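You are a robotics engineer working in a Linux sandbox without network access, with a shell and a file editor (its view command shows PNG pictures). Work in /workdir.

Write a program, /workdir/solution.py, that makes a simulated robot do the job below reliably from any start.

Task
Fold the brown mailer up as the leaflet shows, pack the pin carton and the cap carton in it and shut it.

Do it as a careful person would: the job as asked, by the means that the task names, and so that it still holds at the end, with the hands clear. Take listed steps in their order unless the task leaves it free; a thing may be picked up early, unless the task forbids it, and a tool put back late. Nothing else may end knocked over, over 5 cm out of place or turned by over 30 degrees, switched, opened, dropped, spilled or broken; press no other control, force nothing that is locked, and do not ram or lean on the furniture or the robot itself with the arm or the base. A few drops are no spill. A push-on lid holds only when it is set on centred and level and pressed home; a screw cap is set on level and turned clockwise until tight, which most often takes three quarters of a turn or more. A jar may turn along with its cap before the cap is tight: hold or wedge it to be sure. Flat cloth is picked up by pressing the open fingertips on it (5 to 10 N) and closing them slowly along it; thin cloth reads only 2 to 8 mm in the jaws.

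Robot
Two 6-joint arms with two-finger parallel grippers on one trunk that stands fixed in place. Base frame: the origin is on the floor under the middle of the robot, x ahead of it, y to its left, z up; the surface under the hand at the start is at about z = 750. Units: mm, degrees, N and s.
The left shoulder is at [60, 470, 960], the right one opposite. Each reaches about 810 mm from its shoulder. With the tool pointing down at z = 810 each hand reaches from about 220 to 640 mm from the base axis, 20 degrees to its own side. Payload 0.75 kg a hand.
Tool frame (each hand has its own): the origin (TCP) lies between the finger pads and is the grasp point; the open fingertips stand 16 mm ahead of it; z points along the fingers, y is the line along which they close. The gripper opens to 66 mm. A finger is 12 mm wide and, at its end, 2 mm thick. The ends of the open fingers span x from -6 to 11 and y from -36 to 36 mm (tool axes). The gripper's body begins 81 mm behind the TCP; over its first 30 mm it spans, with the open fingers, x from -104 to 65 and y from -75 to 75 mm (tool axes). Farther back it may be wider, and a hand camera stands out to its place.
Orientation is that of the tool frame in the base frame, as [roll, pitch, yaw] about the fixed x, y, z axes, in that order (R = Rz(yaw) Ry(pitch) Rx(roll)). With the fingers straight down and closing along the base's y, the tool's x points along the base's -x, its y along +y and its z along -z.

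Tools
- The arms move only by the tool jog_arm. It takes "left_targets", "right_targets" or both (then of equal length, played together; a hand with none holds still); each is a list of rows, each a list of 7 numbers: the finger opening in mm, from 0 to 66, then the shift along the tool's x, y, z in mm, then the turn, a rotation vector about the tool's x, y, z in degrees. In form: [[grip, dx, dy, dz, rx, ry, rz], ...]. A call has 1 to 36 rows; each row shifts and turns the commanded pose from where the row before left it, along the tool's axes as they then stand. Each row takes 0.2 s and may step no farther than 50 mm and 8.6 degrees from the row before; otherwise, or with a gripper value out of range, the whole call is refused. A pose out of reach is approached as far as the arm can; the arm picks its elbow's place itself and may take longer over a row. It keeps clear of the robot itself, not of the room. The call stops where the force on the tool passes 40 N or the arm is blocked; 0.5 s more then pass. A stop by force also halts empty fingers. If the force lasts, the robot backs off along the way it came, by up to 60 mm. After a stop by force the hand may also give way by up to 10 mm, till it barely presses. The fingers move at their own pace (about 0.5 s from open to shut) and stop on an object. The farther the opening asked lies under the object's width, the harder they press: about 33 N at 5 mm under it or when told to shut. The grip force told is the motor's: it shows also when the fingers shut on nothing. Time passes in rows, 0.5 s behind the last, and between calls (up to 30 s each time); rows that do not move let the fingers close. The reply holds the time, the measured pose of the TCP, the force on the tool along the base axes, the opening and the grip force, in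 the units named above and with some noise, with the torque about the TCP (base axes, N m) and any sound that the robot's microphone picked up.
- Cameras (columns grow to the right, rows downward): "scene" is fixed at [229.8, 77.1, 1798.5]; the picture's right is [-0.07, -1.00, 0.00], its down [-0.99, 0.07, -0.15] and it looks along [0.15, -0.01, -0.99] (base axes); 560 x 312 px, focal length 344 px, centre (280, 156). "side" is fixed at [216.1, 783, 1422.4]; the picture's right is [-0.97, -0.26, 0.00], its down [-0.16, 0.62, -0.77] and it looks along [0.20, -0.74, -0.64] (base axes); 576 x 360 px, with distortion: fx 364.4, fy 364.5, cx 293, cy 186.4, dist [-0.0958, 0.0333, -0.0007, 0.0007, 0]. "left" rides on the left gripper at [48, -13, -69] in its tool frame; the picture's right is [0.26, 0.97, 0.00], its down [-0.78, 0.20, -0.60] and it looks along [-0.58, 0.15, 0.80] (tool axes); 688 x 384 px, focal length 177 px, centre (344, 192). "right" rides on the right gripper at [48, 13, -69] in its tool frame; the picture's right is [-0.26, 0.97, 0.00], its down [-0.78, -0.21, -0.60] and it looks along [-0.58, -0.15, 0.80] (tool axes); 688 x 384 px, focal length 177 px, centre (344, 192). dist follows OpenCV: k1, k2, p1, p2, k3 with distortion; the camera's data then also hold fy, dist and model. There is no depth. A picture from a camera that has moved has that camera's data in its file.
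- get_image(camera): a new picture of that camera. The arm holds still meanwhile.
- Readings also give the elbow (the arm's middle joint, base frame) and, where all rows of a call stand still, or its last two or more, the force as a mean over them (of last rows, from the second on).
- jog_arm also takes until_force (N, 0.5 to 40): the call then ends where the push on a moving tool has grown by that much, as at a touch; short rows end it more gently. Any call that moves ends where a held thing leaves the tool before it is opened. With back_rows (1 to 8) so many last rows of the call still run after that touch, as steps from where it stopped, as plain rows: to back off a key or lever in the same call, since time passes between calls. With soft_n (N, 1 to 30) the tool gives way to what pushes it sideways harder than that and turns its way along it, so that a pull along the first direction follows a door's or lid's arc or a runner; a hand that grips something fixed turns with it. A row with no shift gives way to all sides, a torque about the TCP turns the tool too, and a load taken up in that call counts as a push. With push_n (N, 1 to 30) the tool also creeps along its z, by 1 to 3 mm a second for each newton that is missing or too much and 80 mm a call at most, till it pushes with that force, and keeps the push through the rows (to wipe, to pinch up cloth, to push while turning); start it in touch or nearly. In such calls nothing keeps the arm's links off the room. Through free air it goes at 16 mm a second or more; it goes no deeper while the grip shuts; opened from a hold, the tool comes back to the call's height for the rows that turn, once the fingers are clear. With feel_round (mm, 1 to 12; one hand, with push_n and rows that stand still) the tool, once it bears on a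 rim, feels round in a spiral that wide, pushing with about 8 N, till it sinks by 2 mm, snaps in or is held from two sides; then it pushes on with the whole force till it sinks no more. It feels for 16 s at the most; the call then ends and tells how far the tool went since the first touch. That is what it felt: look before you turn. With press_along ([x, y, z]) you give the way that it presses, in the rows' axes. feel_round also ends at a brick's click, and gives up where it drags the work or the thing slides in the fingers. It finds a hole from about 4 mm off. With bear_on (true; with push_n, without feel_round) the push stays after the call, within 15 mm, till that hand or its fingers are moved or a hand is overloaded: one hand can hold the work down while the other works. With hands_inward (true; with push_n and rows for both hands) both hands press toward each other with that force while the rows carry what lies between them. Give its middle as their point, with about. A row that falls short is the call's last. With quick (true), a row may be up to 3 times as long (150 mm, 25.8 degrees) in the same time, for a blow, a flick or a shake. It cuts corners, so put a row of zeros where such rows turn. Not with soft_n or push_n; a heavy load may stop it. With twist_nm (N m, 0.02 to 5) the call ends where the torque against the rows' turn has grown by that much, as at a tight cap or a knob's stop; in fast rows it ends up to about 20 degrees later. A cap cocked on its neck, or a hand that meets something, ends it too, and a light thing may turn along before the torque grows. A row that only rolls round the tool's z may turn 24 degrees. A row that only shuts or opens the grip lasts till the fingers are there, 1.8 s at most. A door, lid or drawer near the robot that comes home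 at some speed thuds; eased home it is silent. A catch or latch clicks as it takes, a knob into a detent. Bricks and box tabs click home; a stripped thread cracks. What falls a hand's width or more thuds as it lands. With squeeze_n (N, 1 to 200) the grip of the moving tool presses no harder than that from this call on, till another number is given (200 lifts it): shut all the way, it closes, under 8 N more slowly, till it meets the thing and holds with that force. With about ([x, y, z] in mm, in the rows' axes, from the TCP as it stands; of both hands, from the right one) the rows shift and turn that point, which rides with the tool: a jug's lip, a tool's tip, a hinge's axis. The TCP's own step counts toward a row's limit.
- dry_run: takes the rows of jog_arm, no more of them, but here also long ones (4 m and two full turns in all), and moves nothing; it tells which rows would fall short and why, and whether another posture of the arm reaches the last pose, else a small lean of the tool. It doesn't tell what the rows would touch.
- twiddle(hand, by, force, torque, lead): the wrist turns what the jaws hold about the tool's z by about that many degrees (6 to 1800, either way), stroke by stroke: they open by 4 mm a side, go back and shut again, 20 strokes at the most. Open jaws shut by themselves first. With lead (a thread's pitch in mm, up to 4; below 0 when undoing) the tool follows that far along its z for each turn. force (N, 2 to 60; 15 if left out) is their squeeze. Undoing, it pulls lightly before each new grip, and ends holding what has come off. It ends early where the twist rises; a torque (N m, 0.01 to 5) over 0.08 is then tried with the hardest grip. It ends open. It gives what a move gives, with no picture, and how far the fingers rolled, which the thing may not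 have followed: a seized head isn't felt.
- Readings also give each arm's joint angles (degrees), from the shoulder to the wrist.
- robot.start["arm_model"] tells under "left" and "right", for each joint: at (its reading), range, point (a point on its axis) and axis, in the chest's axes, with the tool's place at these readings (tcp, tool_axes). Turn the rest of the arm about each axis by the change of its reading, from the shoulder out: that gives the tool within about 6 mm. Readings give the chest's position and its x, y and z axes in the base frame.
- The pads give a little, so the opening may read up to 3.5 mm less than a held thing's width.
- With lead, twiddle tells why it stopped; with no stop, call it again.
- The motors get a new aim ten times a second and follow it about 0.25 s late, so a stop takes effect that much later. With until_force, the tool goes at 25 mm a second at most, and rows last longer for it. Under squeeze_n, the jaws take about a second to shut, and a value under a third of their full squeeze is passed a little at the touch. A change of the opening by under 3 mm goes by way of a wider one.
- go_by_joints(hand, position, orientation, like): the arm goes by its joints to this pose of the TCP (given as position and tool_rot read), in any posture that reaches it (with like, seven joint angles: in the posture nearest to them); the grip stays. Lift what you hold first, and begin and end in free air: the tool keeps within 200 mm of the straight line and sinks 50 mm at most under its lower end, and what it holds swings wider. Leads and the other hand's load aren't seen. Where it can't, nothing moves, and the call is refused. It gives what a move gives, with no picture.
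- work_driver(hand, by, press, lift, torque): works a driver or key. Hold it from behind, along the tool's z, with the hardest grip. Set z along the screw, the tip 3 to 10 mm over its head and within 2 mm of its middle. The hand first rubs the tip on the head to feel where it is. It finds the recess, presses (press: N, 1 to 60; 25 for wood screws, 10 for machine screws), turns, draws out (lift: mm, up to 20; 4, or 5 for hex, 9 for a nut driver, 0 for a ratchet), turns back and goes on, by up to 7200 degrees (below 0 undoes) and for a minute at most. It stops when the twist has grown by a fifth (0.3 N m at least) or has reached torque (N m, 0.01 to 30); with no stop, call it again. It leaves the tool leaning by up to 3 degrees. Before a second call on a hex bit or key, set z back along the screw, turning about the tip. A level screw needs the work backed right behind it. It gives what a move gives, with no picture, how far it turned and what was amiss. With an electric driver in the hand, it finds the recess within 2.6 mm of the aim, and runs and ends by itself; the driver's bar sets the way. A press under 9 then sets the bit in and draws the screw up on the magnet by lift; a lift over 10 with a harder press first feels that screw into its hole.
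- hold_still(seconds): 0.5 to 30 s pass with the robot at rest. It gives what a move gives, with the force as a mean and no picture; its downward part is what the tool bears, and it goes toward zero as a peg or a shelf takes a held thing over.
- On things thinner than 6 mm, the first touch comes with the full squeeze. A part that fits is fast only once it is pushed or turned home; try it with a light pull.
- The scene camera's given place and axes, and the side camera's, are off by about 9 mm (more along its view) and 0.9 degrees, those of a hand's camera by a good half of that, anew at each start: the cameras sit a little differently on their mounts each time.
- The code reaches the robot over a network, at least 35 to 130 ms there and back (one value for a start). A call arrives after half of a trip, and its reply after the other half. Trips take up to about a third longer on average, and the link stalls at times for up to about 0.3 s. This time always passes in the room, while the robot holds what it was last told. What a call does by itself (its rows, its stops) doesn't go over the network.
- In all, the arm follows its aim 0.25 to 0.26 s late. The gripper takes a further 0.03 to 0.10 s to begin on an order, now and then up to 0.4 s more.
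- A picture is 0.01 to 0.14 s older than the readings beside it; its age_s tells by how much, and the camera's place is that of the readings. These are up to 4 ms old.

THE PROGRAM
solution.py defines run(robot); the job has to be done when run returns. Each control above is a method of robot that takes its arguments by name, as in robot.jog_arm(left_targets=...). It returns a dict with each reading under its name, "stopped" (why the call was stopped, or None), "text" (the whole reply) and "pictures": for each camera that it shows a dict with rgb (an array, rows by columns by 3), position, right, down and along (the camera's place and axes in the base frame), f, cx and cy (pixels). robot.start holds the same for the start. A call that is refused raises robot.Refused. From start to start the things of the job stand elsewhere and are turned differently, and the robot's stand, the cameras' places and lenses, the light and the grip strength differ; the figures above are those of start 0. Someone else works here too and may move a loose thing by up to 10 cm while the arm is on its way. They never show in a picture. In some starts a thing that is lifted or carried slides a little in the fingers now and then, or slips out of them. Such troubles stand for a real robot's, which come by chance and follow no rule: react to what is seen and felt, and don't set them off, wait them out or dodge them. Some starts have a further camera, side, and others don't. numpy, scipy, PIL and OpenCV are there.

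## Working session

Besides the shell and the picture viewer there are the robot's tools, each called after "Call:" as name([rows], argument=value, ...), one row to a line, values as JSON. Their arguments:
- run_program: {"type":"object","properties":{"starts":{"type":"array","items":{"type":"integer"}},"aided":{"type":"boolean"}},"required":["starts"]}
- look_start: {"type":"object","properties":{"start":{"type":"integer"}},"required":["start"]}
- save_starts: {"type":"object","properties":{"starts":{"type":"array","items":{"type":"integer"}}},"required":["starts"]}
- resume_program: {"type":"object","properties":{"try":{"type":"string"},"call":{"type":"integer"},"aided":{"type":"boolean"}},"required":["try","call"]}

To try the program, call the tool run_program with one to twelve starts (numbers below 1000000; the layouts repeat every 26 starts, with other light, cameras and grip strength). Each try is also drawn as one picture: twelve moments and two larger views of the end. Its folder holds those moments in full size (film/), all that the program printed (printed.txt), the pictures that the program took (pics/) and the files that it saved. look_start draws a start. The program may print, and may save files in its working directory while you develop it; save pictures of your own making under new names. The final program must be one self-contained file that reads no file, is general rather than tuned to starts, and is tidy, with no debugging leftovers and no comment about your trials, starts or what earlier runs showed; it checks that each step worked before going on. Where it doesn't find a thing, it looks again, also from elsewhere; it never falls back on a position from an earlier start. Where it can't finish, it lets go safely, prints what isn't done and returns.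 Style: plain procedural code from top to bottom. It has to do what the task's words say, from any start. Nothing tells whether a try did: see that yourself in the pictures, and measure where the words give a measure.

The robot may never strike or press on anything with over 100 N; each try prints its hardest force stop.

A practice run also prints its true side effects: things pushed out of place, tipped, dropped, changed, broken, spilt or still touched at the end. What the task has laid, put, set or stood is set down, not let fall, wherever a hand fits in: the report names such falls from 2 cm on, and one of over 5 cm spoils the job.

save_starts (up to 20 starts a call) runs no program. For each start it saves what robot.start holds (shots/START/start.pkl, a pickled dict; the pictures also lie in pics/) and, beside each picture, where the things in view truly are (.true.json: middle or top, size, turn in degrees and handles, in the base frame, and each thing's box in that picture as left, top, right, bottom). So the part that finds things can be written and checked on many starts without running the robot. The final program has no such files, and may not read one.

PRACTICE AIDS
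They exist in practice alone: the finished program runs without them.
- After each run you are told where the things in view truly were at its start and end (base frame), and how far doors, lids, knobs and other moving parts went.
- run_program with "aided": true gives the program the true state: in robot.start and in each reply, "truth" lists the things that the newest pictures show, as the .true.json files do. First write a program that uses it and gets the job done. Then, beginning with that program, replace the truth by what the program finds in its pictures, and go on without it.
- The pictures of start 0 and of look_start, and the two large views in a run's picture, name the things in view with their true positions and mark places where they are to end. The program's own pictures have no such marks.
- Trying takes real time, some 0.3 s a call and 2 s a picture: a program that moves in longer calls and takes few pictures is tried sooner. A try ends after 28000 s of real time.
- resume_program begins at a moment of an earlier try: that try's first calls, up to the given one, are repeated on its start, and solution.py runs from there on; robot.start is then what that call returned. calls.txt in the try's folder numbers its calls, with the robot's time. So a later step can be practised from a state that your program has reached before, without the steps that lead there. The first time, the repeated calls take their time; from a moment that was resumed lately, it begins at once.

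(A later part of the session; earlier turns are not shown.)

```bash
cd /workdir; cat src/a_core.py src/z_dev.py
```

```text
import re

import numpy as np
import cv2
from scipy.ndimage import map_coordinates
from scipy.optimize import least_squares
from scipy.spatial.transform import Rotation

# ---------------------------------------------------------------- the arms

TABLE = 750.0
UPPER_ARM, FOREARM, HAND = 305.9, 300.0, 199.8
SIDE = {'left': 1, 'right': -1}
OTHER = {'left': 'right', 'right': 'left'}
GIVE = np.array([1.2, 0.22, 0.23, 4.0, 1.2, 4.0])           # degrees a joint yields per N m
UP = np.array([0.0, 0.0, 1.0])
STATE = {}


class Trouble(Exception):
    """A step did not work."""


def turn(vector):
    return Rotation.from_rotvec(np.array(vector, float), degrees=True).as_matrix()


def turn_of(matrix):
    return Rotation.from_matrix(matrix).as_rotvec(degrees=True)


def heading(degrees):
    return np.array([np.cos(np.radians(degrees)), np.sin(np.radians(degrees)), 0.0])


def shoulder(hand):
    return np.array([60.0, 470.0 * SIDE[hand], 960.0])


def forward(hand, q):
    """TCP pose at the joint angles q, with a point on each joint's axis and the axis itself."""
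    waist = turn([0, 0, q[0]])
    elbow = shoulder(hand) + UPPER_ARM * (waist @ turn([0, q[1] + 11.31 - 90, 0]))[:, 0]
    fore = waist @ turn([0, q[1] + q[2] - 90, 0])
    wrist = elbow + FOREARM * fore[:, 0]
    rolled = fore @ turn([q[3], 0, 0])
    end = rolled @ turn([0, q[4], 0]) @ turn([q[5], 0, 0])
    points = np.array([shoulder(hand), shoulder(hand), elbow, wrist, wrist, wrist])
    axes = np.array([UP, waist[:, 1], waist[:, 1], fore[:, 0], rolled[:, 1], end[:, 0]])
    return wrist + HAND * end[:, 0], np.stack([-end[:, 2], end[:, 1], end[:, 0]], 1), points, axes


def inverse(hand, position, rotation):
    """Joint angles for a TCP pose, elbow up and wrist bent down."""
    wrist = position - HAND * rotation[:, 2] - shoulder(hand)
    reach = min(np.linalg.norm(wrist), UPPER_ARM + FOREARM - 0.01)
    rise = np.degrees(np.arctan2(wrist[2], np.hypot(wrist[0], wrist[1])))
    upper = rise + np.degrees(np.arccos((UPPER_ARM ** 2 + reach ** 2 - FOREARM ** 2) / (2 * UPPER_ARM * reach)))
    lower = rise - np.degrees(np.arccos((FOREARM ** 2 + reach ** 2 - UPPER_ARM ** 2) / (2 * FOREARM * reach)))
    waist = np.degrees(np.arctan2(wrist[1], wrist[0]))
    m = (turn([0, 0, waist]) @ turn([0, -lower, 0])).T @ np.stack([rotation[:, 2], rotation[:, 1], -rotation[:, 0]], 1)
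    bends = np.degrees([np.arctan2(m[1, 0], -m[2, 0]), np.arccos(np.clip(m[0, 0], -1, 1)), np.arctan2(m[0, 1], m[0, 2])])
    return np.array([waist, 90 - 11.31 - upper, upper + 11.31 - lower, *bends])


def slack(hand, q):
    """How far each joint sags from its aim under the arm's weight, and how far it trails when moving, in degrees."""
    position, _, points, axes = forward(hand, q)
    elbow, wrist = points[2], points[3]
    weights = [(7.8, (points[0] + elbow) / 2), (7.4, (elbow + wrist) / 2), (7.8, (wrist + position) / 2 - 15 * axes[5])]
    at_shoulder, at_elbow = (sum(weight * np.cross(UP, centre - points[joint]) @ axes[joint] / 1000
                                 for weight, centre in weights[joint - 1:]) for joint in (1, 2))
    return (np.array([0, 0.171 * at_shoulder, 0.15 * at_elbow, 0, 0.05, 0]),
            np.array([0.25, 0.1 * at_shoulder, 0.15 * at_elbow, 0.12, 0.12, 0.3]))


def comfortable(q):
    return q[1] < 68 and 22 < q[2] < 172 and abs(q[3]) < 168 and 10 < q[4] < 120 and abs(q[5]) < 168


def read_pose(hand):
    reply = STATE['reply']
    return np.array(reply[hand + '_position']), Rotation.from_euler('xyz', reply[hand + '_tool_rot'], degrees=True).as_matrix()


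def true_joints(hand):
    return inverse(hand, *read_pose(hand)) + STATE[hand]['offsets']


def to_base(point):
    x, y, yaw = STATE['box']
    return np.array([x, y, TABLE]) + turn([0, 0, yaw]) @ np.array(point, float)


def to_box(point):
    x, y, yaw = STATE['box']
    return turn([0, 0, -yaw]) @ (np.array(point, float) - [x, y, TABLE])


def box_axes():
    return turn([0, 0, STATE['box'][2]])


def tilted(towards, lean, camera=180):
    """Tool orientation in the mailer's axes: camera towards one heading, then the body leaning towards another."""
    x = heading(camera)
    return turn(lean * heading(towards + 90)) @ np.stack([x, np.cross(x, UP), -UP], 1)


def fingertip(finger, grip):
    """The end of one finger (finger is +1 or -1 along the tool's y), or the point between both (0), in tool axes."""
    return np.array([3.0, finger * (grip / 2 + 1), 16.0])


def where(hand, finger=0):
    """Where a fingertip is now, in the mailer's frame."""
    position, rotation = forward(hand, true_joints(hand))[:2]
    return to_box(position + rotation @ fingertip(finger, STATE['reply'][hand + '_grip_width']))


def felt(hand):
    return box_axes().T @ np.array(STATE['reply'][hand + '_ft_force'])


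def aim_again(hand, aim):
    """Set a hand's commanded pose outright; after a stop the robot has put it wherever the hand was."""
    q = inverse(hand, *aim)
    flip = -SIDE[hand]
    STATE['reply'] = STATE['robot'].go_by_joints(
        hand=hand, position=aim[0].tolist(), orientation=Rotation.from_matrix(aim[1]).as_euler('xyz', degrees=True).tolist(),
        like=[float(v) for v in (flip * q[0], q[1], 0, q[2], flip * q[3], q[4], flip * q[5])])
    STATE[hand]['aim'] = aim


def play(hand, aims):
    """Send the arm through a list of (joint angles, finger opening)."""
    rows, poses = [], []
    aim = STATE[hand]['aim']
    for q, opening in aims:
        target = forward(hand, q)[:2]
        shift, twist = target[0] - aim[0], turn_of(aim[1].T @ target[1])
        parts = int(max(np.linalg.norm(shift) / 48, np.linalg.norm(twist) / 8.4)) + 1
        for _ in range(parts):
            rows.append([float(v) for v in (opening, *(aim[1].T @ shift / parts), *(twist / parts))])
            aim = (aim[0] + shift / parts, aim[1] @ turn(twist / parts))
            poses.append(aim)
    done = 0
    while done < len(rows):
        reply = STATE['reply'] = STATE['robot'].jog_arm(**{hand + '_targets': rows[done:done + 36]})
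        if 'left the tool' in (reply['stopped'] or ''):
            done += int(re.search(r'row (\d+)', reply['stopped']).group(1))
            tell('lost', hand)
            aim_again(OTHER[hand], STATE[OTHER[hand]]['aim'])
            aim_again(hand, poses[done - 1])
        elif reply['stopped'] or 'out of reach' in reply['text']:
            stopped(hand)
        else:
            done += 36
    STATE[hand]['aim'] = aim


def jump(hand, point, rotation, finger=0, grip=None):
    """Go by the joints, through free air, to put a fingertip at a point of the mailer's frame."""
    arm = STATE[hand]
    grip = arm['grip'] if grip is None else grip
    rotation = box_axes() @ rotation
    position = to_base(point) - rotation @ fingertip(finger, grip)
    q = inverse(hand, position, rotation)
    DEVHOOK(hand, q, None)
    if not comfortable(q):
        raise Trouble('the %s hand cannot reach there' % hand)
    first, last = inverse(hand, *arm['aim']), q - arm['offsets'] - slack(hand, q)[0]
    count = int(max(np.linalg.norm(position - arm['goal'][0]) / 40, np.linalg.norm(last - first) / 7.5)) + 2
    arm.update(goal=(position, rotation), grip=grip, push=np.zeros(3))
    play(hand, [(each, grip) for each in np.linspace(first, last, count + 1)[1:]])


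def stopped(hand):
    """After a stop the robot aims at where its hands are."""
    for each in SIDE:
        STATE[each].update(aim=read_pose(each), goal=forward(each, true_joints(each))[:2], push=np.zeros(3))
    raise Trouble('the %s hand was stopped: %s' % (hand, STATE['reply']['stopped'] or 'out of reach'))


def way(point=None, rotation=None, grip=None, push=None):
    """A waypoint in the mailer's frame; what is left out stays as it was. push is the force to exert there."""
    return point, rotation, grip, push


def move(hand, ways, finger=0, pace=20.0):
    """Lead a fingertip through the waypoints, pace mm a row, making up for the joints' sag, friction and give."""
    arm = STATE[hand]
    position, rotation = arm['goal']
    grip, push = arm['grip'], arm['push']
    stations = []
    for point, new_rotation, new_grip, new_push in ways:
        start = position + rotation @ fingertip(finger, grip)
        shift = np.zeros(3) if point is None else to_base(point) - start
        twist = np.zeros(3) if new_rotation is None else turn_of(box_axes() @ new_rotation @ rotation.T)
        widen = 0 if new_grip is None else new_grip - grip
        more = np.zeros(3) if new_push is None else box_axes() @ np.array(new_push, float) - push
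        count = int(np.ceil(max(np.linalg.norm(shift) / pace, np.linalg.norm(twist) / min(6, pace / 1.5),
                                np.linalg.norm(more) / 4, abs(widen) / (pace if finger else 30), 0.1)))
        for share in np.arange(1, count + 1) / count:
            turned = turn(share * twist) @ rotation
            tip = start + share * shift
            stations.append((tip - turned @ fingertip(finger, grip + share * widen), turned, grip + share * widen, push + share * more, tip))
        position, rotation, grip, push = stations[-1][:4]
    DEVHOOK(hand, stations, finger)
    before = true_joints(hand)
    last = inverse(hand, *arm['goal'])
    drive = np.zeros(6)
    aims = []
    for position, rotation, grip, push, tip in stations:
        q = inverse(hand, position, rotation)
        if not comfortable(q):
            raise Trouble('the %s hand cannot reach there' % hand)
        points, axes = forward(hand, q)[2:]
        drive = np.clip(drive + (q - (last if arm['push'].any() else before)) / 0.12, -1, 1)
        sag, trail = slack(hand, q)
        rest = q - arm['offsets'] - sag + GIVE * (np.cross(tip - points, push) * axes).sum(1) / 1000
        aims.append((rest + drive * trail, grip))
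        before = last = q
    arm.update(goal=(position, rotation), grip=grip, push=push)
    play(hand, aims + [aims[-1], (rest, grip)])


def pause(seconds):
    STATE['reply'] = STATE['robot'].hold_still(seconds=seconds)


def wake(robot):
    STATE.clear()
    STATE.update(robot=robot, reply=robot.start, box=np.zeros(3), angles={})
    for hand in SIDE:
        STATE[hand] = dict(offsets=np.zeros(6), mount=np.zeros(6), aim=read_pose(hand), goal=read_pose(hand),
                           grip=66.0, push=np.zeros(3))


# ================= development only
import pickle, glob
np.set_printoptions(suppress=True, precision=1, linewidth=150)
DEV = dict(n=0, log=[], truth={})
class Proxy:
    def __init__(s, r): s.r = r; s.start = r.start; s.Refused = r.Refused
    def __getattr__(s, k):
        def call(**kw):
            r = getattr(s.r, k)(**kw); DEV['n'] += 1
            DEV['truth'] = {t['name']: t for t in r.get('truth', [])} or DEV['truth']
            if k == 'get_image':
                pickle.dump((r, {a: b for a, b in STATE.items() if a not in ('robot', 'reply')}), open('p%d_%s.pkl' % (DEV['n'], kw['camera']), 'wb'))
            else:
                snd = [l[:200] for l in r['text'].split('\n') if any(w in l.lower() for w in ('sound', 'heard', 'short', 'reach', 'clear of'))]
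                if snd: print('   #', DEV['n'], *snd)
                DEV['log'].append((DEV['n'], k, {h: dict(STATE[h]) for h in SIDE}, {a: b for a, b in r.items() if a not in ('pictures', 'text')}))
            return r
        return call
SH = {'left':'L','right':'R','front':'f','back':'b','outer':'out','inner':'in','wall':'','ear':'e','top':'top','lid':'lid','wing':'w','tuck':'tuck','flap':''}
def f0(v, n=0): return '(' + ' '.join('%.*f' % (n, x) for x in v) + ')'
def parts():
    o = []; s = ''
    for n, t in DEV['truth'].items():
        if 'now' in t and abs(t['now']) > 1: o.append(''.join(SH[w] for w in n.split()[2:]) + '=%d' % round(t['now']))
        elif n == 'brown mailer':
            q = to_box(t['centre']); s = '[%d %d %d y%d%s] ' % (round(q[0]), round(q[1]), round(q[2]), round(t['yaw'] + 90 - STATE['box'][2]), ' t%d' % t['tilt'] if t['tilt'] > 1 else '')
    return s + ' '.join(sorted(o))
def tell(tag='', h=None, finger=0):
    s = '%d %s' % (DEV['n'], tag)
    if h:
        p, R = STATE[h]['goal']; g = to_box(p + R @ fingertip(finger, STATE[h]['grip'])); w = where(h, finger)
        s += ' %s%s e%s F%s' % (h[0], f0(w), f0(w - g, 1), f0(felt(h)))
        if STATE[h]['grip'] < STATE['reply'][h + '_grip_width'] - 1: s += ' g%.1f' % STATE['reply'][h + '_grip_width']
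    print(s, parts())
def ang(n): return DEV['truth'].get('brown mailer '+n,{}).get('now',-999)
def pic(c, tag=''):
    STATE['robot'].get_image(camera=c); tell('pic ' + c + ' ' + tag)
def mark(name):
    pickle.dump(({a: b for a, b in STATE.items() if a not in ('robot', 'reply')}, DEV['n']), open('mark_%s.pkl' % name, 'wb')); print('== mark', name, 'call', DEV['n'])
def resume(robot, run, name):
    st, DEV['n'] = pickle.load(open(glob.glob('/workdir/runs/%03d_*/mark_%s.pkl' % (run, name))[0], 'rb'))
    STATE.update(st); STATE.update(robot=Proxy(robot), reply=robot.start); DEV['truth'] = {t['name']: t for t in robot.start.get('truth', [])}
def begin(robot):
    wake(Proxy(robot)); note_cameras(); DEV['truth'] = {t['name']: t for t in robot.start.get('truth', [])}
def run(robot):
    try: trial(robot)
    except Trouble as e: print('TROUBLE', e); tell()
    finally: pickle.dump(DEV['log'], open('log.pkl', 'wb'))
def dry(hand, point, R, grip, finger):
    R = box_axes() @ R; p = to_base(point) - R @ fingertip(finger, grip); p0, R0 = read_pose(hand)
    r = STATE['robot'].r.dry_run(**{hand + '_targets': [[float(grip), *map(float, R0.T @ (p - p0)), *map(float, turn_of(R0.T @ R))]]})
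    return r['text']
def retruth(off=(2,0)):
    t = DEV['truth']['brown mailer']; STATE['box'] = np.array([t['centre'][0]+off[0], t['centre'][1]+off[1], t['yaw']+90.])
def DEVHOOK(*a): pass
def resume_pic(robot, run, n):
    st = pickle.load(open(glob.glob('/workdir/runs/%03d_*/p%d_*.pkl' % (run, n))[0], 'rb'))[1]; DEV['n'] = n
    STATE.update(st); STATE.update(robot=Proxy(robot), reply=robot.start); DEV['truth'] = {t['name']: t for t in robot.start.get('truth', [])}
```

```bash
cd /workdir; cat src/c_fold.py
```

```text
# ---------------------------------------------------------------- folding

def on_flap(crease, outwards, radius, angle, behind=0.0):
    """A point of a flap that is hinged on the table at crease and lay towards outwards; behind is off its outer face."""
    out, angle = heading(outwards), np.radians(angle)
    return (np.array([*crease, CARD / 2]) + radius * (np.cos(angle) * out + np.sin(angle) * UP)
            + behind * (np.sin(angle) * out - np.cos(angle) * UP))


def hold(hand, spot, rotation, force=16, grip=0):
    """Press the fingertips on the card, so that it stays put while the other hand folds."""
    spot = np.array([*spot, CARD])
    move(hand, [way(spot + 10 * UP - 25 * rotation[:, 2], rotation, grip)], pace=35)
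    move(hand, [way(spot + 8 * UP)], pace=12)
    move(hand, [way(spot, push=-force * UP)], pace=3)


def let_go(hand, rise=40):
    move(hand, [way(push=np.zeros(3)), way(where(hand) + 10 * UP),
                way(where(hand) + 10 * UP - rise * box_axes().T @ STATE[hand]['goal'][1][:, 2])], pace=15)


def swing(outwards, angle, along=0.0, across=0.0):
    """A vector given along a rising flap, from its crease outwards, and across it, the way it folds."""
    out, angle = heading(outwards), np.radians(angle)
    return along * (np.cos(angle) * out + np.sin(angle) * UP) + across * (np.cos(angle) * UP - np.sin(angle) * out)


def peel(hand, crease, outwards, length, rotation, force):
    """Bend a flat flap up a little: the lower fingertip slides along the table, leans on its edge and lifts it by friction."""
    out = heading(outwards)
    finger = -1 if rotation[2, 1] > 0 else 1
    edge = np.array([*crease, 1.0]) + (length + 1) * out
    move(hand, [way(edge + 8 * out + 30 * UP, rotation, 66)], finger, pace=35)
    move(hand, [way(edge + 8 * out + 6 * UP)], finger, pace=12)
    move(hand, [way(edge + 7 * out, push=-3 * UP)], finger, pace=3)
    tell('down', hand, finger)
    bias = (where(hand, finger)[2] - 1) * UP
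    move(hand, [way(edge + bias, push=-2 * UP - 1.5 * out), way(push=-1.5 * UP - force * out)], finger, pace=3)
    tell('edge', hand, finger)
    move(hand, [way(edge + bias + 4 * UP, push=-force * out)], finger, pace=1)
    move(hand, [way(on_flap(crease, outwards, length + 1, angle) + bias, push=swing(outwards, angle, -force, 1))
                for angle in range(8, 49, 4)], finger, pace=2.5)
    tell('peel', hand, finger)
    pause(2)
    move(hand, [way(push=np.zeros(3)), way(on_flap(crease, outwards, length + 18, 36))], finger, pace=10)
    tell('set', hand, finger)
    return finger


def handle(panel, point, inwards, angles, flip=1):
    """The pose of a hand that pinches a panel at a point of the flat blank, fingers pointing towards inwards."""
    rotation, origin = panel_poses(angles)[panel]
    along = heading(inwards)
    return rotation @ [*point, CARD / 2] + origin, rotation @ np.stack([np.cross(flip * UP, along), flip * UP, along], 1)



def on_panel(panel, point, angles, behind=0.0):
    """Where a point of the flat blank is at these fold angles; behind is off the panel's outer face."""
    rotation, origin = panel_poses(angles)[panel]
    return rotation @ [*point, -behind] + origin


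def own(hand, towards, lean, camera):
    """A tool orientation given for the left hand, mirrored for the right one."""
    return tilted(SIDE[hand] * towards, lean, SIDE[hand] * camera)


def slide(hand, box):
    """Drag the mailer to another place with the fingertips that press on it."""
    point, rotation = where(hand), box_axes().T @ STATE[hand]['goal'][1]
    push = box_axes().T @ STATE[hand]['push']
    before = to_base(point)
    STATE['box'] = np.array(box, float)
    point[2] = CARD
    off = point - to_box(before)
    move(hand, [way(point, rotation, push=-7 * UP + 4 * off / np.linalg.norm(off))], pace=6)
    move(hand, [way(push=push)]); tell('slid', hand)


def fold_front_wall():
    crease = (-51.5, 28)
    jump('right', (-110, -150, 130), tilted(180, 6, -90), 1)
    move('right', [way((-112, 28, 70))], 1, pace=40)
    move('left', [way(push=(-2, 0, -17))])
    peel('right', crease, 180, 58.9, tilted(180, 6, -90), 4.5)
    move('left', [way(push=-15 * UP)])
    move('right', [way((-122, 28, 20), tilted(180, 14, -90)), way((-120, 28, 5))], 1, pace=10); tell('low', 'right', 1)

    def at(angle):
        lean, grip = (np.interp(angle, [5, 40, 70, 115], values) for values in ([18, 30, 38, 50], [66, 66, 55, 26]))
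        return way(on_flap(crease, 180, 47, angle), tilted(180, lean, -90), grip, swing(180, angle, 0, angle / 70))

    move('right', [at(angle) for angle in range(4, 45, 5)], 1, pace=5); tell('44', 'right', 1)
    move('right', [at(angle) for angle in range(50, 146, 5)], 1, pace=7); tell('140', 'right', 1)
    pause(8)
    move('right', [way(on_flap(crease, 180, 52, 115, 2), push=np.zeros(3), grip=50), way(on_flap(crease, 180, 60, 80, 6), grip=66),
                   way((-90, 10, 110))], 1, pace=12); tell('front', 'right', 1)
    STATE['angles']['front wall'] = 82


def fold_back_wall():
    def grasp(angle, inwards):
        angles = {'back wall': angle, 'lid': np.interp(angle, [60, 140], [0, -5]), 'right wing': np.interp(angle, [0, 70], [45, 0])}
        return handle('right wing', (170, -87), inwards, angles, -1)

    jump('left', (150, 60, 110), tilted(90, 40))
    hold('left', (168, 20), tilted(90, 40), 18)
    jump('right', (173, -150, 110), tilted(-90, 35), -1)
    peel('right', (175, -76.9), -90, 49.5, tilted(-90, 35), 7)
    move('right', [way((160, -170, 90), grip=44)], -1)
    point, rotation = grasp(0, 80)
    jump('right', (160, -170, 90), rotation, 1)
    move('right', [way((168, -143, 8))], 1, pace=15)
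    move('right', [way((168, -140, 0), push=-2 * UP), way((170, -105, 0)), way((170, -95, 4), push=np.zeros(3)), way((170, -86, 7)),
                   way(grip=10)], 1, pace=5)
    move('right', [way(point, rotation, 0)], pace=5); tell('clamp', 'right')
    let_go('left', 70)
    move('left', [way((0, 142, 60), own('left', 90, 40, 90), 66)], pace=30)
    hold('left', (0, 142), own('left', 90, 40, 90), 15, 66)
    move('right', [way(*grasp(angle, 80)) for angle in range(5, 26, 5)]
         + [way(grip=10), way(), way(), way(*grasp(30, 110)), way(grip=0), way(), way()]
         + [way(*grasp(angle, 110), push=swing(0, angle, 0, angle / 70)) for angle in range(35, 146, 5)], pace=11); tell('140', 'right')
    pause(8)
    move('right', [way(*grasp(angle, 110), push=np.zeros(3)) for angle in range(140, 80, -5)] + [way(grip=40), way((60, -190, 160))], pace=15); tell('back', 'right')
    STATE['angles'].update({'back wall': 82, 'right wing': 12})
    rest('right')
    let_go('left', 20)
    move('left', [way((0, 190, 60), own('left', 90, 44, 180), 0), way((20, 130, 35))])
    hold('left', (20, 76), own('left', 93, 46, 180), 14)


def pin_floor(hand, spot=(-4, 50), lean=25):
    spot = (spot[0], spot[1] * SIDE[hand])
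    rotation = own(hand, 114, lean, 0)
    jump(hand, (-30, 110 * SIDE[hand], 130), rotation)
    move(hand, [way(np.array([*spot, CARD]) - 80 * rotation[:, 2], grip=0)], pace=35)
    hold(hand, spot, rotation, 14)


def pin_side(hand):
    rotation = own(hand, 90, 40, 90)
    jump(hand, (0, 220 * SIDE[hand], 110), rotation, grip=66)
    hold(hand, (0, 146 * SIDE[hand]), rotation, 15, 66)


def press_back_wall(hand):
    side = SIDE[hand]

    def at(angle, b=66, behind=4, rise=0, force=0):
        towards, lean = (np.interp(angle, [80, 105, 140], values) for values in ([60, 48, 40], [57, 48, 30]))
        return way(on_panel('back wall', (103, side * b), {'back wall': angle}, behind) + rise * UP, own(hand, towards, lean, 180), 0,
                   swing(0, angle, 0, force))

    start = min(STATE['angles']['back wall'], 82)
    jump(hand, (20, 240 * side, 130), own(hand, 70, 50, 180), grip=0)
    move(hand, [at(start, 190, 22, 30), at(start, 120, 20), at(start, 66, 14)], pace=25); tell('behind', hand)
    move(hand, [at(angle, force=angle / 100) for angle in range(int(start), 141, 6)], pace=6); tell('140', hand)
    move(hand, [way(where(hand) + swing(0, 140, 0, 10), push=swing(0, 158, 0, 11))], pace=3); tell('147', hand)
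    pause(10)
    move(hand, [at(angle) for angle in range(140, 85, -6)] + [at(84, 66, 12), at(84, 130, 18), at(84, 200, 20, 50)], pace=15); tell('back', hand)
    STATE['angles']['back wall'] = 88


def fold_ear(hand, end):
    panel, side = hand + ' %s ear' % end, SIDE[hand]

    def at(angle, behind=5, shift=(0, 0, 0)):
        rotation = own(hand, np.interp(angle, [5, 50], [92, 112]), 48, 172) if end == 'back' else own(hand, 90, 47, 195)
        radius = np.interp(angle, [0, 80, 110, 135], [35, 25, 29, 38])
        spot = (63 if end == 'back' else -63, side * (84.8 + radius))
        return way(on_panel(panel, spot, {**STATE['angles'], panel: angle}, behind) + np.array(shift) * [1, side, 1], rotation, 0)

    move(hand, [at(-15, 10, (0, 70, 60)), at(-15, 10, (0, 30, 10)), at(-15, 10)], pace=30)
    for first in range(0, 120, 45):
        move(hand, [at(angle) for angle in range(first, first + 46, 9)], pace=7); tell('%d' % (first + 45), hand)
    STATE['angles'][panel] = 78
    pause(7)
    move(hand, [at(angle, 8) for angle in (120, 100, 80)] + [at(72, 12, (0, 12, 6)), at(72, 12, (0, 70, 60))], pace=15); tell(panel, hand)


def clamp_front_wall(hand):
    """Pinch the front wall from above and press it down, which holds the box and leaves its inside free."""
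    side = SIDE[hand]
    point, rotation = handle('front wall', (-84, 38 * side), -32 * side, {'front wall': 85}, side)
    back = -rotation[:, 2]
    move(hand, [way(point + 70 * back + [-10, 0, 0], rotation, 50)], pace=30)
    move(hand, [way(point)], pace=15)
    move(hand, [way(grip=10), way(grip=0), way(), way()], pace=10); tell('clamp', hand)
    move(hand, [way(push=-14 * UP)]); tell('press', hand)


def release_front_wall(hand):
    back = -box_axes().T @ STATE[hand]['goal'][1][:, 2]
    move(hand, [way(push=np.zeros(3)), way(grip=50), way(), way(where(hand) + 75 * back + [-10, 0, 0])], pace=20)


def roll_side_wall(hand, peeled=False):
    side = SIDE[hand]
    inner, outer = hand + ' inner wall', hand + ' outer wall'
    finger = -side

    def at(up, top, over, reach, lean, tilt, grip):
        point = on_panel(inner, (0, (154 + reach) * side), {outer: up, hand + ' wall top': top, inner: over}, 1)
        if up == 90:
            grip = min(55, (90 - side * point[1]) / np.cos(np.radians(lean)) - 2)
        return way(point, turn([0, -tilt, 0]) @ own(hand, 90, lean, 180), grip)

    if not peeled:
        peel(hand, (-22, 151 * side), 90 * side, 59, own(hand, 90, 33, 180), 6)
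        move(hand, [way((-10, 230 * side, 40), own(hand, 90, 46, 180), 0), way((-10, 222 * side, 7))], finger, pace=15); tell('low', hand, finger)
        mark('low' + hand)
    move(hand, [at(*each) for each in ((0, 0, 9, 46, 46, 0, 0), (6, 4, 30, 44, 46, 0, 0), (25, 9, 38, 42, 46, 0, 0), (50, 12, 50, 40, 48, 0, 0),
                                       (64, 12, 62, 38, 48, 0, 55), (72, 12, 78, 36, 48, 0, 50), (90, 12, 82, 35, 35, 6, 0))], finger, pace=7); tell('over', hand, finger)
    for each in ((90, 12, 104, 35, 27, 10, 0), (90, 12, 125, 37, 20, 14, 0), (90, 30, 125, 40, 10, 20, 0), (90, 50, 120, 43, 0, 24, 0)):
        move(hand, [at(*each)], finger, pace=5); tell('comb', hand, finger)
    mark('comb')
    move(hand, [way((0, 85 * side, 16), grip=0), way(), way(), way()], pace=5); tell('pinch', hand)
```

```bash
cd /workdir; cat src/b_see.py; cat tools/mock.py tools/clear.py tools/v.py
```

```text
# ---------------------------------------------------------------- the mailer's shape
# Its frame: the origin under the middle of the floor, a towards the lid, b to the left, z up.

CARD = 2.6
OUTLINES = {
    'floor': [(-51.5, -88.2), (51.5, -88.2), (51.5, 88.2), (-51.5, 88.2)],
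    'front wall': [(-51.5, 84.8), (-110.4, 84.8), (-110.4, 9), (-104, 7), (-100.5, 0), (-104, -7), (-110.4, -9),
                   (-110.4, -84.8), (-51.5, -84.8)],
    'back wall': [(51.5, -84.8), (110.4, -84.8), (110.4, 84.8), (51.5, 84.8)],
    'lid': [(110.4, -76.9), (210, -76.9), (210, 76.9), (110.4, 76.9)],
    'tuck flap': [(210, -73), (247, -73), (258, -68), (263, -57), (263, 57), (258, 68), (247, 73), (210, 73)],
}
HINGES = {'front wall': ('floor', 0, -51.5), 'back wall': ('floor', 0, 51.5), 'lid': ('back wall', 0, 110.4),
          'tuck flap': ('lid', 0, 210.0)}                 # parent, the axis across the crease, the crease's place
SIDE_PARTS = {
    'wing': ('lid', 76.9, [(114, 76.9), (203, 76.9), (203, 81), (186, 126), (160, 126), (140, 116), (124, 101), (114, 84)]),
    'back ear': ('back wall', 84.8, [(54.5, 84.8), (108.5, 84.8), (107, 104), (92, 130.6), (58, 130.6), (54.5, 126)]),
    'front ear': ('front wall', 84.8, [(-54.5, 84.8), (-108.5, 84.8), (-107, 104), (-92, 130.6), (-58, 130.6), (-54.5, 126)]),
    'outer wall': ('floor', 88.2, [(-51.5, 88.2), (51.5, 88.2), (51.5, 147.3), (-51.5, 147.3)]),
    'wall top': ('outer wall', 147.3, [(-48.5, 147.3), (48.5, 147.3), (48.5, 154), (-48.5, 154)]),
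    'inner wall': ('wall top', 154.0, [(-48.5, 154), (48.5, 154), (46.3, 210), (10, 210), (9, 212.4),
                                       (-9, 212.4), (-10, 210), (-46.3, 210)]),
}
for _side, _sign in SIDE.items():
    for _name, (_parent, _crease, _outline) in SIDE_PARTS.items():
        OUTLINES[_side + ' ' + _name] = [(a, _sign * b) for a, b in _outline]
        HINGES[_side + ' ' + _name] = (_side + ' ' + _parent if _parent in SIDE_PARTS else _parent, 1, _sign * _crease)


def edge_samples(outline):
    """Points along both rims of a panel, and the rim's direction at each."""
    corners = np.array(outline, float)
    points, directions = [], []
    for first, second in zip(corners, np.roll(corners, -1, 0)):
        length = np.linalg.norm(second - first)
        count = max(1, int(length / 4))
        for share in (np.arange(count) + 0.5) / count:
            for z in (0, CARD):
                points.append([*(first + share * (second - first)), z])
                directions.append([*((second - first) / length), 0])
    return np.array(points), np.array(directions)


SAMPLES = {name: edge_samples(outline) for name, outline in OUTLINES.items()}


def panel_poses(angles):
    poses = {'floor': (np.eye(3), np.zeros(3))}
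    for name, (parent, across, crease) in HINGES.items():
        angle = np.radians(angles.get(name, 0.0)) * np.sign(crease)
        fold = np.eye(3)
        fold[across, across] = fold[2, 2] = np.cos(angle)
        fold[2, across], fold[across, 2] = np.sin(angle), -np.sin(angle)
        pivot = np.array([0, 0, CARD / 2])
        pivot[across] = crease
        rotation, origin = poses[parent]
        poses[name] = (rotation @ fold, origin + rotation @ (pivot - fold @ pivot))
    return poses


def rim_points(angles, along=0.0):
    poses = panel_poses(angles)
    return np.vstack([(points + along * directions) @ poses[name][0].T + poses[name][1]
                      for name, (points, directions) in SAMPLES.items()])


# ---------------------------------------------------------------- seeing

def take(name):
    """A picture: brown is about 1 on card and 0 on the table, clear is 0 where the black robot hides the view."""
    picture = STATE['robot'].get_image(camera=name)['pictures'][name]
    return prepare(name, picture)


def prepare(name, picture):
    smooth = cv2.GaussianBlur(picture['rgb'].astype(np.float32), (0, 0), 0.7) + 6
    warmth = np.log(smooth[..., 0] / smooth[..., 2])
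    light = smooth.max(2)
    counts, edges = np.histogram(warmth[light > 80], np.arange(-0.4, 1.2, 0.02))
    counts = np.convolve(counts, [1, 2, 3, 2, 1], 'same')
    grey = edges[np.argmax(np.sqrt(counts[:-18] * (counts[18:] + 0.002 * counts.max())) * (counts[:-18] + 1) ** 0.1)] + 0.01
    view = dict(name=name, brown=(warmth - grey) / 0.36, clear=(light > 50).astype(np.float32), smooth=smooth,
                axes=np.stack([picture['right'], picture['down'], picture['along']], 1), place=np.array(picture['position']),
                lens=(picture['f'], picture['cx'] - 0.5, picture['cy'] - 0.5))
    if name in SIDE:
        place, axes = STATE[name]['camera']
        rotation = view['axes'] @ axes.T
        view['joints'] = inverse(name, view['place'] - rotation @ place, Rotation.from_matrix(rotation).as_matrix())
    return view


def camera_of(view, box, offsets=None, mount=None):
    """The camera's axes, place and lens in the frame of a mailer that lies at box = (x, y, yaw)."""
    axes, place = view['axes'], view['place']
    if view['name'] in SIDE:
        arm = STATE[view['name']]
        mount = arm['mount'] if mount is None else mount
        position, rotation = forward(view['name'], view['joints'] + (arm['offsets'] if offsets is None else offsets))[:2]
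        axes, place = rotation @ arm['camera'][1] @ turn(mount[3:]), position + rotation @ (arm['camera'][0] + mount[:3])
    back = turn([0, 0, -box[2]])
    return back @ axes, back @ (place - [box[0], box[1], TABLE]), view['lens']


def nudged(camera, by):
    return turn(by[3:6]) @ camera[0], camera[1] + by[:3], camera[2]


def project(camera, points):
    axes, place, (focal, column, row) = camera
    seen = (points - place) @ axes
    return np.array([column, row]) + focal * seen[..., :2] / np.maximum(seen[..., 2:], 8), seen[..., 2]


def sample(image, pixels):
    return map_coordinates(image, [pixels[..., 1], pixels[..., 0]], order=1)


def silhouette(camera, angles, shape):
    poses = panel_poses(angles)
    mask = np.zeros(shape, np.uint8)
    for name, outline in OUTLINES.items():
        corners = np.array(outline, float)
        rim = np.vstack([np.linspace(a, b, 4, endpoint=False) for a, b in zip(corners, np.roll(corners, -1, 0))])
        for z in (0, CARD / 2, CARD):
            pixels = project(camera, np.c_[rim, np.full(len(rim), z)] @ poses[name][0].T + poses[name][1])[0]
            cv2.fillPoly(mask, [np.round(np.clip(pixels, -4000, 4000) * 8).astype(np.int32)], 1, shift=3)
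    return mask.astype(np.float32)


def rim_matches(view, camera, angles, reach):
    """Pair the model's outline with the nearest card-to-table edges of the picture, within reach pixels."""
    pixels, depth = project(camera, rim_points(angles))
    tangent = project(camera, rim_points(angles, 1.0))[0] - pixels
    normal = tangent[:, ::-1] * [1, -1] / (np.linalg.norm(tangent, axis=1, keepdims=True) + 1e-9)
    mask = silhouette(camera, angles, view['brown'].shape)
    step = sample(mask, pixels - 1.6 * normal) - sample(mask, pixels + 1.6 * normal)
    normal *= np.where(step < 0, -1, 1)[:, None]
    outer = np.nonzero((np.abs(step) > 0.6) & (depth > 20) & (sample(mask, pixels + 5 * normal) < 0.3)
                       & (sample(mask, pixels - 4 * normal) > 0.7))[0]
    span = np.arange(-reach - 3, reach + 5)
    lines = pixels[outer, None] + span[None, :, None] * normal[outer, None]
    brown, clear = sample(view['brown'], lines), sample(view['clear'], lines) > 0.9
    k = np.arange(3, len(span) - 4)
    edge = ((brown[:, k] >= 0.5) & (brown[:, k + 1] < 0.5) & (brown[:, k - 2] > 0.65) & (brown[:, k - 2] < 1.7)
            & (brown[:, k + 3] < 0.4) & clear[:, k - 2] & clear[:, k] & clear[:, k + 1] & clear[:, k + 3])
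    offset = span[k] + (brown[:, k] - 0.5) / np.maximum(brown[:, k] - brown[:, k + 1], 1e-6)
    nearest = np.argmin(np.where(edge, np.abs(offset), 1e9), 1)
    rows = np.arange(len(outer))
    found = edge[rows, nearest]
    index = outer[found]
    visible = clear[:, reach] & clear[:, reach + 6]
    return index, normal[index], pixels[index] + offset[rows, nearest][found, None] * normal[index], outer[visible]


def misses(camera, points, matches):
    index, normal, pixels = matches[:3]
    return ((project(camera, points[index])[0] - pixels) * normal).sum(1)


def fit_outline(views, model, spread, reaches=(30, 22, 16, 11, 8, 6, 4, 3, 3)):
    """Adjust the parameters of model(x) -> (cameras, angles), each within about its spread, to the pictures' edges."""
    spread = np.array(spread, float)
    x = np.zeros(len(spread))
    for reach in reaches:
        cameras, angles = model(x * spread)
        matches = [rim_matches(view, camera, angles, reach) for view, camera in zip(views, cameras)]

        def errors(trial):
            cameras, angles = model(trial * spread)
            points = rim_points(angles)
            return np.concatenate([misses(camera, points, each) for camera, each in zip(cameras, matches)])

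        error = errors(x)
        slopes = np.stack([(errors(x + 0.01 * unit) - error) * 100 for unit in np.eye(len(x))], 1)
        step, scale = np.zeros(len(x)), max(1.0, reach / 4)
        for _ in range(4):
            weights = 1 / (1 + ((error + slopes @ step) / scale) ** 2) / (3 * scale) ** 2
            information = slopes.T @ (slopes * weights[:, None]) + np.eye(len(x))
            step = -np.linalg.solve(information, slopes.T @ (weights * error) + x)
        x = x + step
    doubt = np.sqrt(np.diag(np.linalg.inv(information))) * spread
    share = len(error) / max(40, sum(len(each[3]) for each in matches))
    return x * spread, doubt, share, matches


def plan_view(view, image, height, cell, centre, size):
    """An image laid out on a level plane of the base frame: rows run along x, columns along y."""
    steps = (np.arange(size) - size // 2) * cell
    x, y = np.meshgrid(centre[0] + steps, centre[1] + steps, indexing='ij')
    pixels, depth = project(camera_of(view, np.zeros(3)), np.stack([x, y, np.full(x.shape, height)], -1))
    return sample(image, pixels) * (depth > 20)


def find_blank(view):
    """Search a picture for the flat blank; gives (x, y, yaw) and how well it matches."""
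    votes = np.where((view['brown'] > 0.5) & (view['brown'] < 1.6), 1.0, -1.0) * view['clear']
    plan = plan_view(view, votes, CARD, 4.0, (370, 0), 271).astype(np.float32)
    best = (-1e9, None)
    for yaw in range(-60, 61, 3):
        shape = np.zeros((151, 151), np.float32)
        for outline in OUTLINES.values():
            corners = np.array(outline) @ turn([0, 0, yaw])[:2, :2].T / 4 + 75
            cv2.fillPoly(shape, [np.round(corners[:, ::-1] * 8).astype(np.int32)], 1, shift=3)
        scores = cv2.matchTemplate(plan, 1.5 * shape - 0.5 * cv2.dilate(shape, np.ones((11, 11))), cv2.TM_CCORR) / shape.sum()
        row, column = np.unravel_index(np.argmax(scores), scores.shape)
        if scores[row, column] > best[0]:
            best = (scores[row, column], np.array([370 + 4.0 * (row - 60), 4.0 * (column - 60), yaw]))
    return best[1], best[0]


def sight_blank(view):
    """The flat blank's place as one picture gives it, and that picture's edge matches; None if it is not seen well."""
    box, score = find_blank(view)
    camera = camera_of(view, box)
    _, _, share, matches = fit_outline([view], lambda x: ([nudged(camera, x)], {}), [15, 15, 12, 4, 4, 4],
                                       (40, 30, 22, 16, 11, 8, 6, 4, 3, 3))
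    return (box, matches[0]) if score > 0.2 and share > 0.65 and len(matches[0][0]) > 100 else None


def solve_calibration(sightings):
    """Fit the blank's place and each arm's joint offsets and camera mount; gives each picture's mean miss."""
    spread = np.array([100, 100, 30] + [1.5, 1, 1, 4, 2, 3, 5, 5, 5, 0.6, 0.6, 0.6] * 2, float)
    start = np.r_[np.median([box for _, box, _ in sightings], 0), np.zeros(24)]
    points = rim_points({})

    def errors(x):
        own = {'left': x[3:15], 'right': x[15:]}
        return [misses(camera_of(view, x[:3], own[view['name']][:6], own[view['name']][6:]), points, matches)
                for view, _, matches in sightings]

    x = least_squares(lambda x: np.concatenate([each / 8 for each in errors(x)] + [(x - start) / spread]), start, x_scale=spread).x
    STATE['box'] = x[:3]
    STATE['left'].update(offsets=x[3:9], mount=x[9:15])
    STATE['right'].update(offsets=x[15:21], mount=x[21:])
    return [np.abs(each).mean() for each in errors(x)]


def note_cameras():
    for hand in SIDE:
        picture = STATE['robot'].start['pictures'][hand]
        position, rotation = read_pose(hand)
        axes = np.stack([picture['right'], picture['down'], picture['along']], 1)
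        STATE[hand]['camera'] = (rotation.T @ (np.array(picture['position']) - position), rotation.T @ axes)


def rest(hand):
    """Take a hand up and out to its own side."""
    box, STATE['box'] = STATE['box'], np.zeros(3)
    try:
        jump(hand, (330, 330 * SIDE[hand], 200), tilted(0, 0))
    finally:
        STATE['box'] = box


def calibrate():
    """Look at the flat blank from several postures of each arm, to learn where it lies and how the arms misread."""
    postures = [((-60, 30, 130), 0, 0, 180), ((-30, 150, 75), 90, 45, 180), ((-30, 40, 100), 135, 35, 180),
                ((0, 120, 105), 0, 0, 90), ((0, 100, 85), 90, 40, 90)]
    guess = np.array([350.0, 0, 0])
    sightings = []
    for hand, side in SIDE.items():
        rest(OTHER[hand])
        for (a, b, z), towards, lean, camera in postures:
            STATE['box'] = np.array([np.clip(guess[0], 330, 400), side * max(side * guess[1], -20), 0])
            jump(hand, (a, side * b, z), tilted(side * towards, lean, side * camera))
            view = take(hand)
            sighting = sight_blank(view)
            if sighting:
                sightings.append((view, *sighting))
                guess = sighting[0]
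    for _ in range(3):
        if min(sum(view['name'] == hand for view, _, _ in sightings) for hand in SIDE) < 4:
            return False
        miss = solve_calibration(sightings)
        if max(miss) < 1.5:
            return True
        del sightings[int(np.argmax(miss))]
    return False

import sys,glob,traceback
from scipy.spatial import cKDTree
exec(open('/workdir/tools/clear.py').read())
for f in sorted(glob.glob('/workdir/src/[c-y]_*.py')): exec(compile(open(f).read(),f,'exec'))
class Fake:
    Refused=RuntimeError
    def rep(s): return dict(stopped=None,text='',**{h+'_grip_width':max(1.8,STATE[h]['grip']) for h in SIDE},**{h+'_ft_force':[0,0,0] for h in SIDE})
    def __getattr__(s,k): return lambda **kw: s.rep()
def true_joints(h): return inverse(h,*STATE[h]['goal'])
def tell(*a): pass
pic=mark=tell
BOD={}
def pts(hand,p,R,g):
    g=int(round(g/4)*4)
    if g not in BOD: BOD[g]={k:v[::2] for k,v in body(g).items()}
    B={k:v@R.T+p for k,v in BOD[g].items()}
    P=forward(hand,inverse(hand,p,R))[2]; ball=np.vstack([np.eye(3),-np.eye(3)])*35
    B['arm']=(np.linspace(P[3],P[2],8)[:,None]+ball).reshape(-1,3)
    return {k:(v-[*STATE['box'][:2],TABLE])@box_axes() for k,v in B.items()}
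LIM=8; SKIP=set()
def DEVHOOK(hand,st,finger):
    arm=STATE[hand]; kind='move'
    if finger is None:
        kind='JUMP'; q0=true_joints(hand); S=[(*forward(hand,q0+(st-q0)*t)[:2],arm['grip']) for t in np.linspace(0,1,14)]
    else: S=[s[:3] for s in st][::max(1,len(st)//14)]+[st[-1][:3]]
    o=OTHER[hand]; T=cKDTree(np.vstack(list(pts(o,*STATE[o]['goal'],STATE[o]['grip']).values())))
    poses=panel_poses(STATE['angles']); hit={}; qs=[]
    for i,(p,R,g) in enumerate(S):
        qs.append(inverse(hand,p,R))
        for k,P in pts(hand,p,R,g).items():
            def note(n,d,lim):
                key=(k[0] if k[0] in 'tf' else k)+'/'+n
                if d<lim and d<hit.get(key,(99,))[0]: hit[key]=(d,i)
            if k[0] not in'tf' or kind=='JUMP': note('table',P[:,2].min(),LIM)
            W=P@box_axes().T+[*STATE['box'][:2],0]; note('robot',np.hypot(np.maximum(W[:,0]-180,0),np.maximum(W[:,2]-105,0)).min(),32)
            note('OTHER',T.query(P)[0].min(),25)
            for n,ol in OUTLINES.items():
                if poses[n][0][2,2]>.999 and abs(poses[n][1][2])<1 or n in SKIP: continue
                note(n.replace('left ','L').replace('right ','R'),plate_dist((P-poses[n][1])@poses[n][0],ol).min(),LIM if kind=='move' else 25)
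    qs=np.array(qs); w=[]
    if qs[:,2].min()<35: w.append('q3=%d'%qs[:,2].min())
    if abs(qs[:,3]).max()>158: w.append('q5=%d'%abs(qs[:,3]).max())
    if qs[:,4].min()<16 or qs[:,4].max()>112: w.append('q6=%d..%d'%(qs[:,4].min(),qs[:,4].max()))
    if abs(qs[:,5]).max()>158: w.append('q7=%d'%abs(qs[:,5]).max())
    fr=[f for f in traceback.extract_stack() if '/src/' in f.filename]
    if hit or w: print('>'.join('%s:%d'%(f.name,f.lineno) for f in fr[-2:]),hand[0],kind,*w,'; '.join('%s %d@%d'%(k,*v) for k,v in hit.items()))
def setup(box,angles={},**hands):
    STATE.clear(); STATE.update(robot=Fake(),box=np.zeros(3),angles=dict(angles))
    for h in SIDE:
        R=tilted(0,0); g=(to_base((330,330*SIDE[h],200))-R@fingertip(0,0),R)
        STATE[h]=dict(offsets=np.zeros(6),aim=g,goal=g,grip=66.,push=np.zeros(3))
    STATE['box']=np.array(box,float)
    for h,(p,R,g) in hands.items():
        R=box_axes()@R; G=(to_base(p)-R@fingertip(0,g),R); STATE[h].update(aim=G,goal=G,grip=g)
    STATE['reply']=STATE['robot'].rep()
exec(sys.stdin.read())
exec(open('/workdir/src/a_core.py').read()); exec(open('/workdir/src/b_see.py').read())
np.set_printoptions(suppress=True,precision=0,linewidth=150)
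def boxpts(x,y,z,st=6):
    g=[np.linspace(a,b,max(2,int(abs(b-a)/st)+1)) for a,b in(x,y,z)]; return np.stack(np.meshgrid(*g),-1).reshape(-1,3)
def body(g):
    B={}
    for s in(1,-1):
        P=np.vstack([boxpts((np.interp(z,[-52,16],[-25,0]),np.interp(z,[-52,-35,16],[28,20,9])),(s*(g/2+np.interp(z,[-50,16],[6,0])),s*(g/2+np.interp(z,[-55,-20,16],[27,17,2]))),(z,z),4) for z in range(-72,17,4)])
        B['f%+d'%s]=P[P[:,2]<-4]; B['t%+d'%s]=P[P[:,2]>=-4]
    B['rail']=boxpts((-20,22),(-76,76),(-102,-72)); B['cam']=boxpts((22,65),(-22,22),(-92,-72)); B['dummy']=boxpts((-110,-62),(-22,22),(-138,-93))
    B['motor']=boxpts((-62,28),(-32,32),(-160,-100),10)
    return B
def plate_dist(P,outline):
    o=np.array(outline,float); a=o; b=np.roll(o,-1,0); d=b-a; q=P[:,None,:2]-a
    t=np.clip((q*d).sum(-1)/(d*d).sum(-1),0,1); e=np.linalg.norm(q-t[...,None]*d,axis=-1).min(1)
    cr=((a[:,1]>P[:,None,1])!=(b[:,1]>P[:,None,1]))&(P[:,None,0]<a[:,0]+d[:,0]*(P[:,None,1]-a[:,1])/np.where(d[:,1]==0,1e-9,d[:,1]))
    return np.hypot(np.where(cr.sum(1)%2,0,e),np.maximum(np.abs(P[:,2]-1.3)-1.3,0))
def A(**k):
    n={'f':'front wall','b':'back wall','lid':'lid','tuck':'tuck flap'}; o={}
    for s in('left','right'):
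        for a,b in dict(w='wing',be='back ear',fe='front ear',out='outer wall',top='wall top',inn='inner wall').items(): n[s[0].upper()+a]=s+' '+b
    for a,v in k.items():
        for t in([a] if a in n else['L'+a,'R'+a]): o[n[t]]=v
    return o
def placed(point,R,grip,finger): 
    p=np.array(point,float)-R@fingertip(finger,grip); return p,{k:v@R.T+p for k,v in body(grip).items()}
def check(tag,hand,point,R,grip=0,finger=0,ang={},other=None,xs=((345,0,0),(357,0,0)),lim=10):
    p,B=placed(point,R,grip,finger); s=tag+' '
    for bx in xs:
        STATE['box']=np.array(bx,float); q=inverse(hand,to_base(p),box_axes()@R); s+=('' if comfortable(q) else 'BAD')+str(q[1:])
    poses=panel_poses(ang); hits=[]
    for k,P in B.items():
        act=k[0]=='t' and (finger==0 or int(k[1:])==finger)
        if P[:,2].min()<lim and not act: hits.append('%s/table %d'%(k,P[:,2].min()))
        W=P@turn([0,0,xs[0][2]]).T+[xs[0][0],0,0]; d=np.hypot(np.maximum(W[:,0]-190,0),np.maximum(W[:,2]-105,0)).min()
        if d<lim+10: hits.append('%s/robot %d'%(k,d))
        for n,o in OUTLINES.items():
            if poses[n][0][2,2]>.999 and abs(poses[n][1][2])<1: continue
            d=plate_dist((P-poses[n][1])@poses[n][0],o).min()
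            if d<lim and not (act and d>2): hits.append('%s/%s %d'%(k,n.replace('left ','L').replace('right ','R'),d))
    if other:
        from scipy.spatial import cKDTree
        d=cKDTree(np.vstack(list(placed(*other)[1].values()))).query(np.vstack(list(B.values())))[0].min(); 
        if d<60: hits.append('other %d'%d)
    print(s,'; '.join(hits))
def arc(hinge,d,r,th,off=0):
    th=np.radians(th); d=np.array([*d,0.]); return np.array([*hinge,1.3])+r*(np.cos(th)*d+np.sin(th)*UP)+off*(np.sin(th)*d-np.cos(th)*UP)
def signed(P,poses,names):
    return min(plate_dist((P-poses[n][1])@poses[n][0],OUTLINES[n]).min() for n in names)
def scan(tag,hand,cases,azs,leans,cams,grip=0,finger=0,skip=(),xs=((345,0,0),(357,0,0)),top=4,other=None,cap=30):
    """cases: list of (point, angles)"""
    from scipy.spatial import cKDTree
    B=body(grip); P0=np.vstack([v[::3] for k,v in B.items() if k[0]!='t' or (finger and int(k[1:])!=finger)]); out=[]
    Pt=np.vstack([v[::3] for k,v in B.items() if k[0] not in 'tf'])
    T=cKDTree(np.vstack(list(placed(*other)[1].values()))) if other else None
    for az in azs:
      for l in leans:
        for c in cams:
            R=tilted(az,l,c); m=cap; ok=True
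            for point,ang in cases:
                p=np.array(point,float)-R@fingertip(finger,grip)
                for bx in xs:
                    STATE['box']=np.array(bx,float); q=inverse(hand,to_base(p),box_axes()@R); ok&=comfortable(q) and q[4]>18 and q[2]>32
                if not ok: break
                P=P0@R.T+p; poses=panel_poses(ang); names=[n for n in OUTLINES if n not in skip and not(poses[n][0][2,2]>.999 and abs(poses[n][1][2])<1)]
                W=P+[xs[0][0],0,0]
                m=min(m,(Pt@R.T+p)[:,2].min()-3,np.hypot(np.maximum(W[:,0]-180,0),np.maximum(W[:,2]-105,0)).min()-20,signed(P,poses,names) if names else 99,T.query(P)[0].min()-10 if T else 99)
            if ok: out.append((round(m),az,l,c))
    print(tag,' '.join('%d:%d,%d,%d'%o for o in sorted(out,key=lambda x:(-x[0],x[2]))[:top]))
import sys,glob,cv2,numpy as np
# v.py run [cols] [scale] names...   names: call numbers of pics or f<k> for film frames
run=glob.glob(f'/workdir/runs/{int(sys.argv[1]):03d}_*')[0]; cols=int(sys.argv[2]); sc=float(sys.argv[3])
import pickle
ims=[]
for n in sys.argv[4:]:
    crop=None
    if ':' in n: n,c=n.split(':'); crop=[int(x) for x in c.split(',')]
    if n[0]=='f': im=cv2.imread(glob.glob(f'{run}/film/{int(n[1:]):02d}_*')[0])
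    else:
        r=pickle.load(open(glob.glob(f'{run}/p{n}_*.pkl')[0],'rb'))[0]; im=list(r['pictures'].values())[0]['rgb'][:,:,::-1].copy()
        im=(255*(im/255.)**0.8).astype(np.uint8)
    if crop: im=im[crop[1]:crop[3],crop[0]:crop[2]]; im=cv2.resize(im,None,fx=600/im.shape[1],fy=600/im.shape[1],interpolation=cv2.INTER_CUBIC)
    im=cv2.resize(im,None,fx=sc,fy=sc,interpolation=cv2.INTER_CUBIC if sc>1 else cv2.INTER_AREA)
    cv2.putText(im,n,(3,16),0,0.6,(0,255,255),2); ims.append(im)
h=max(x.shape[0] for x in ims); w=max(x.shape[1] for x in ims); rows=-(-len(ims)//cols)
M=np.zeros((h*rows,w*cols,3),np.uint8)
for k,x in enumerate(ims): M[k//cols*h:k//cols*h+x.shape[0],k%cols*w:k%cols*w+x.shape[1]]=x
cv2.imwrite('/workdir/view/a.png',M)
```

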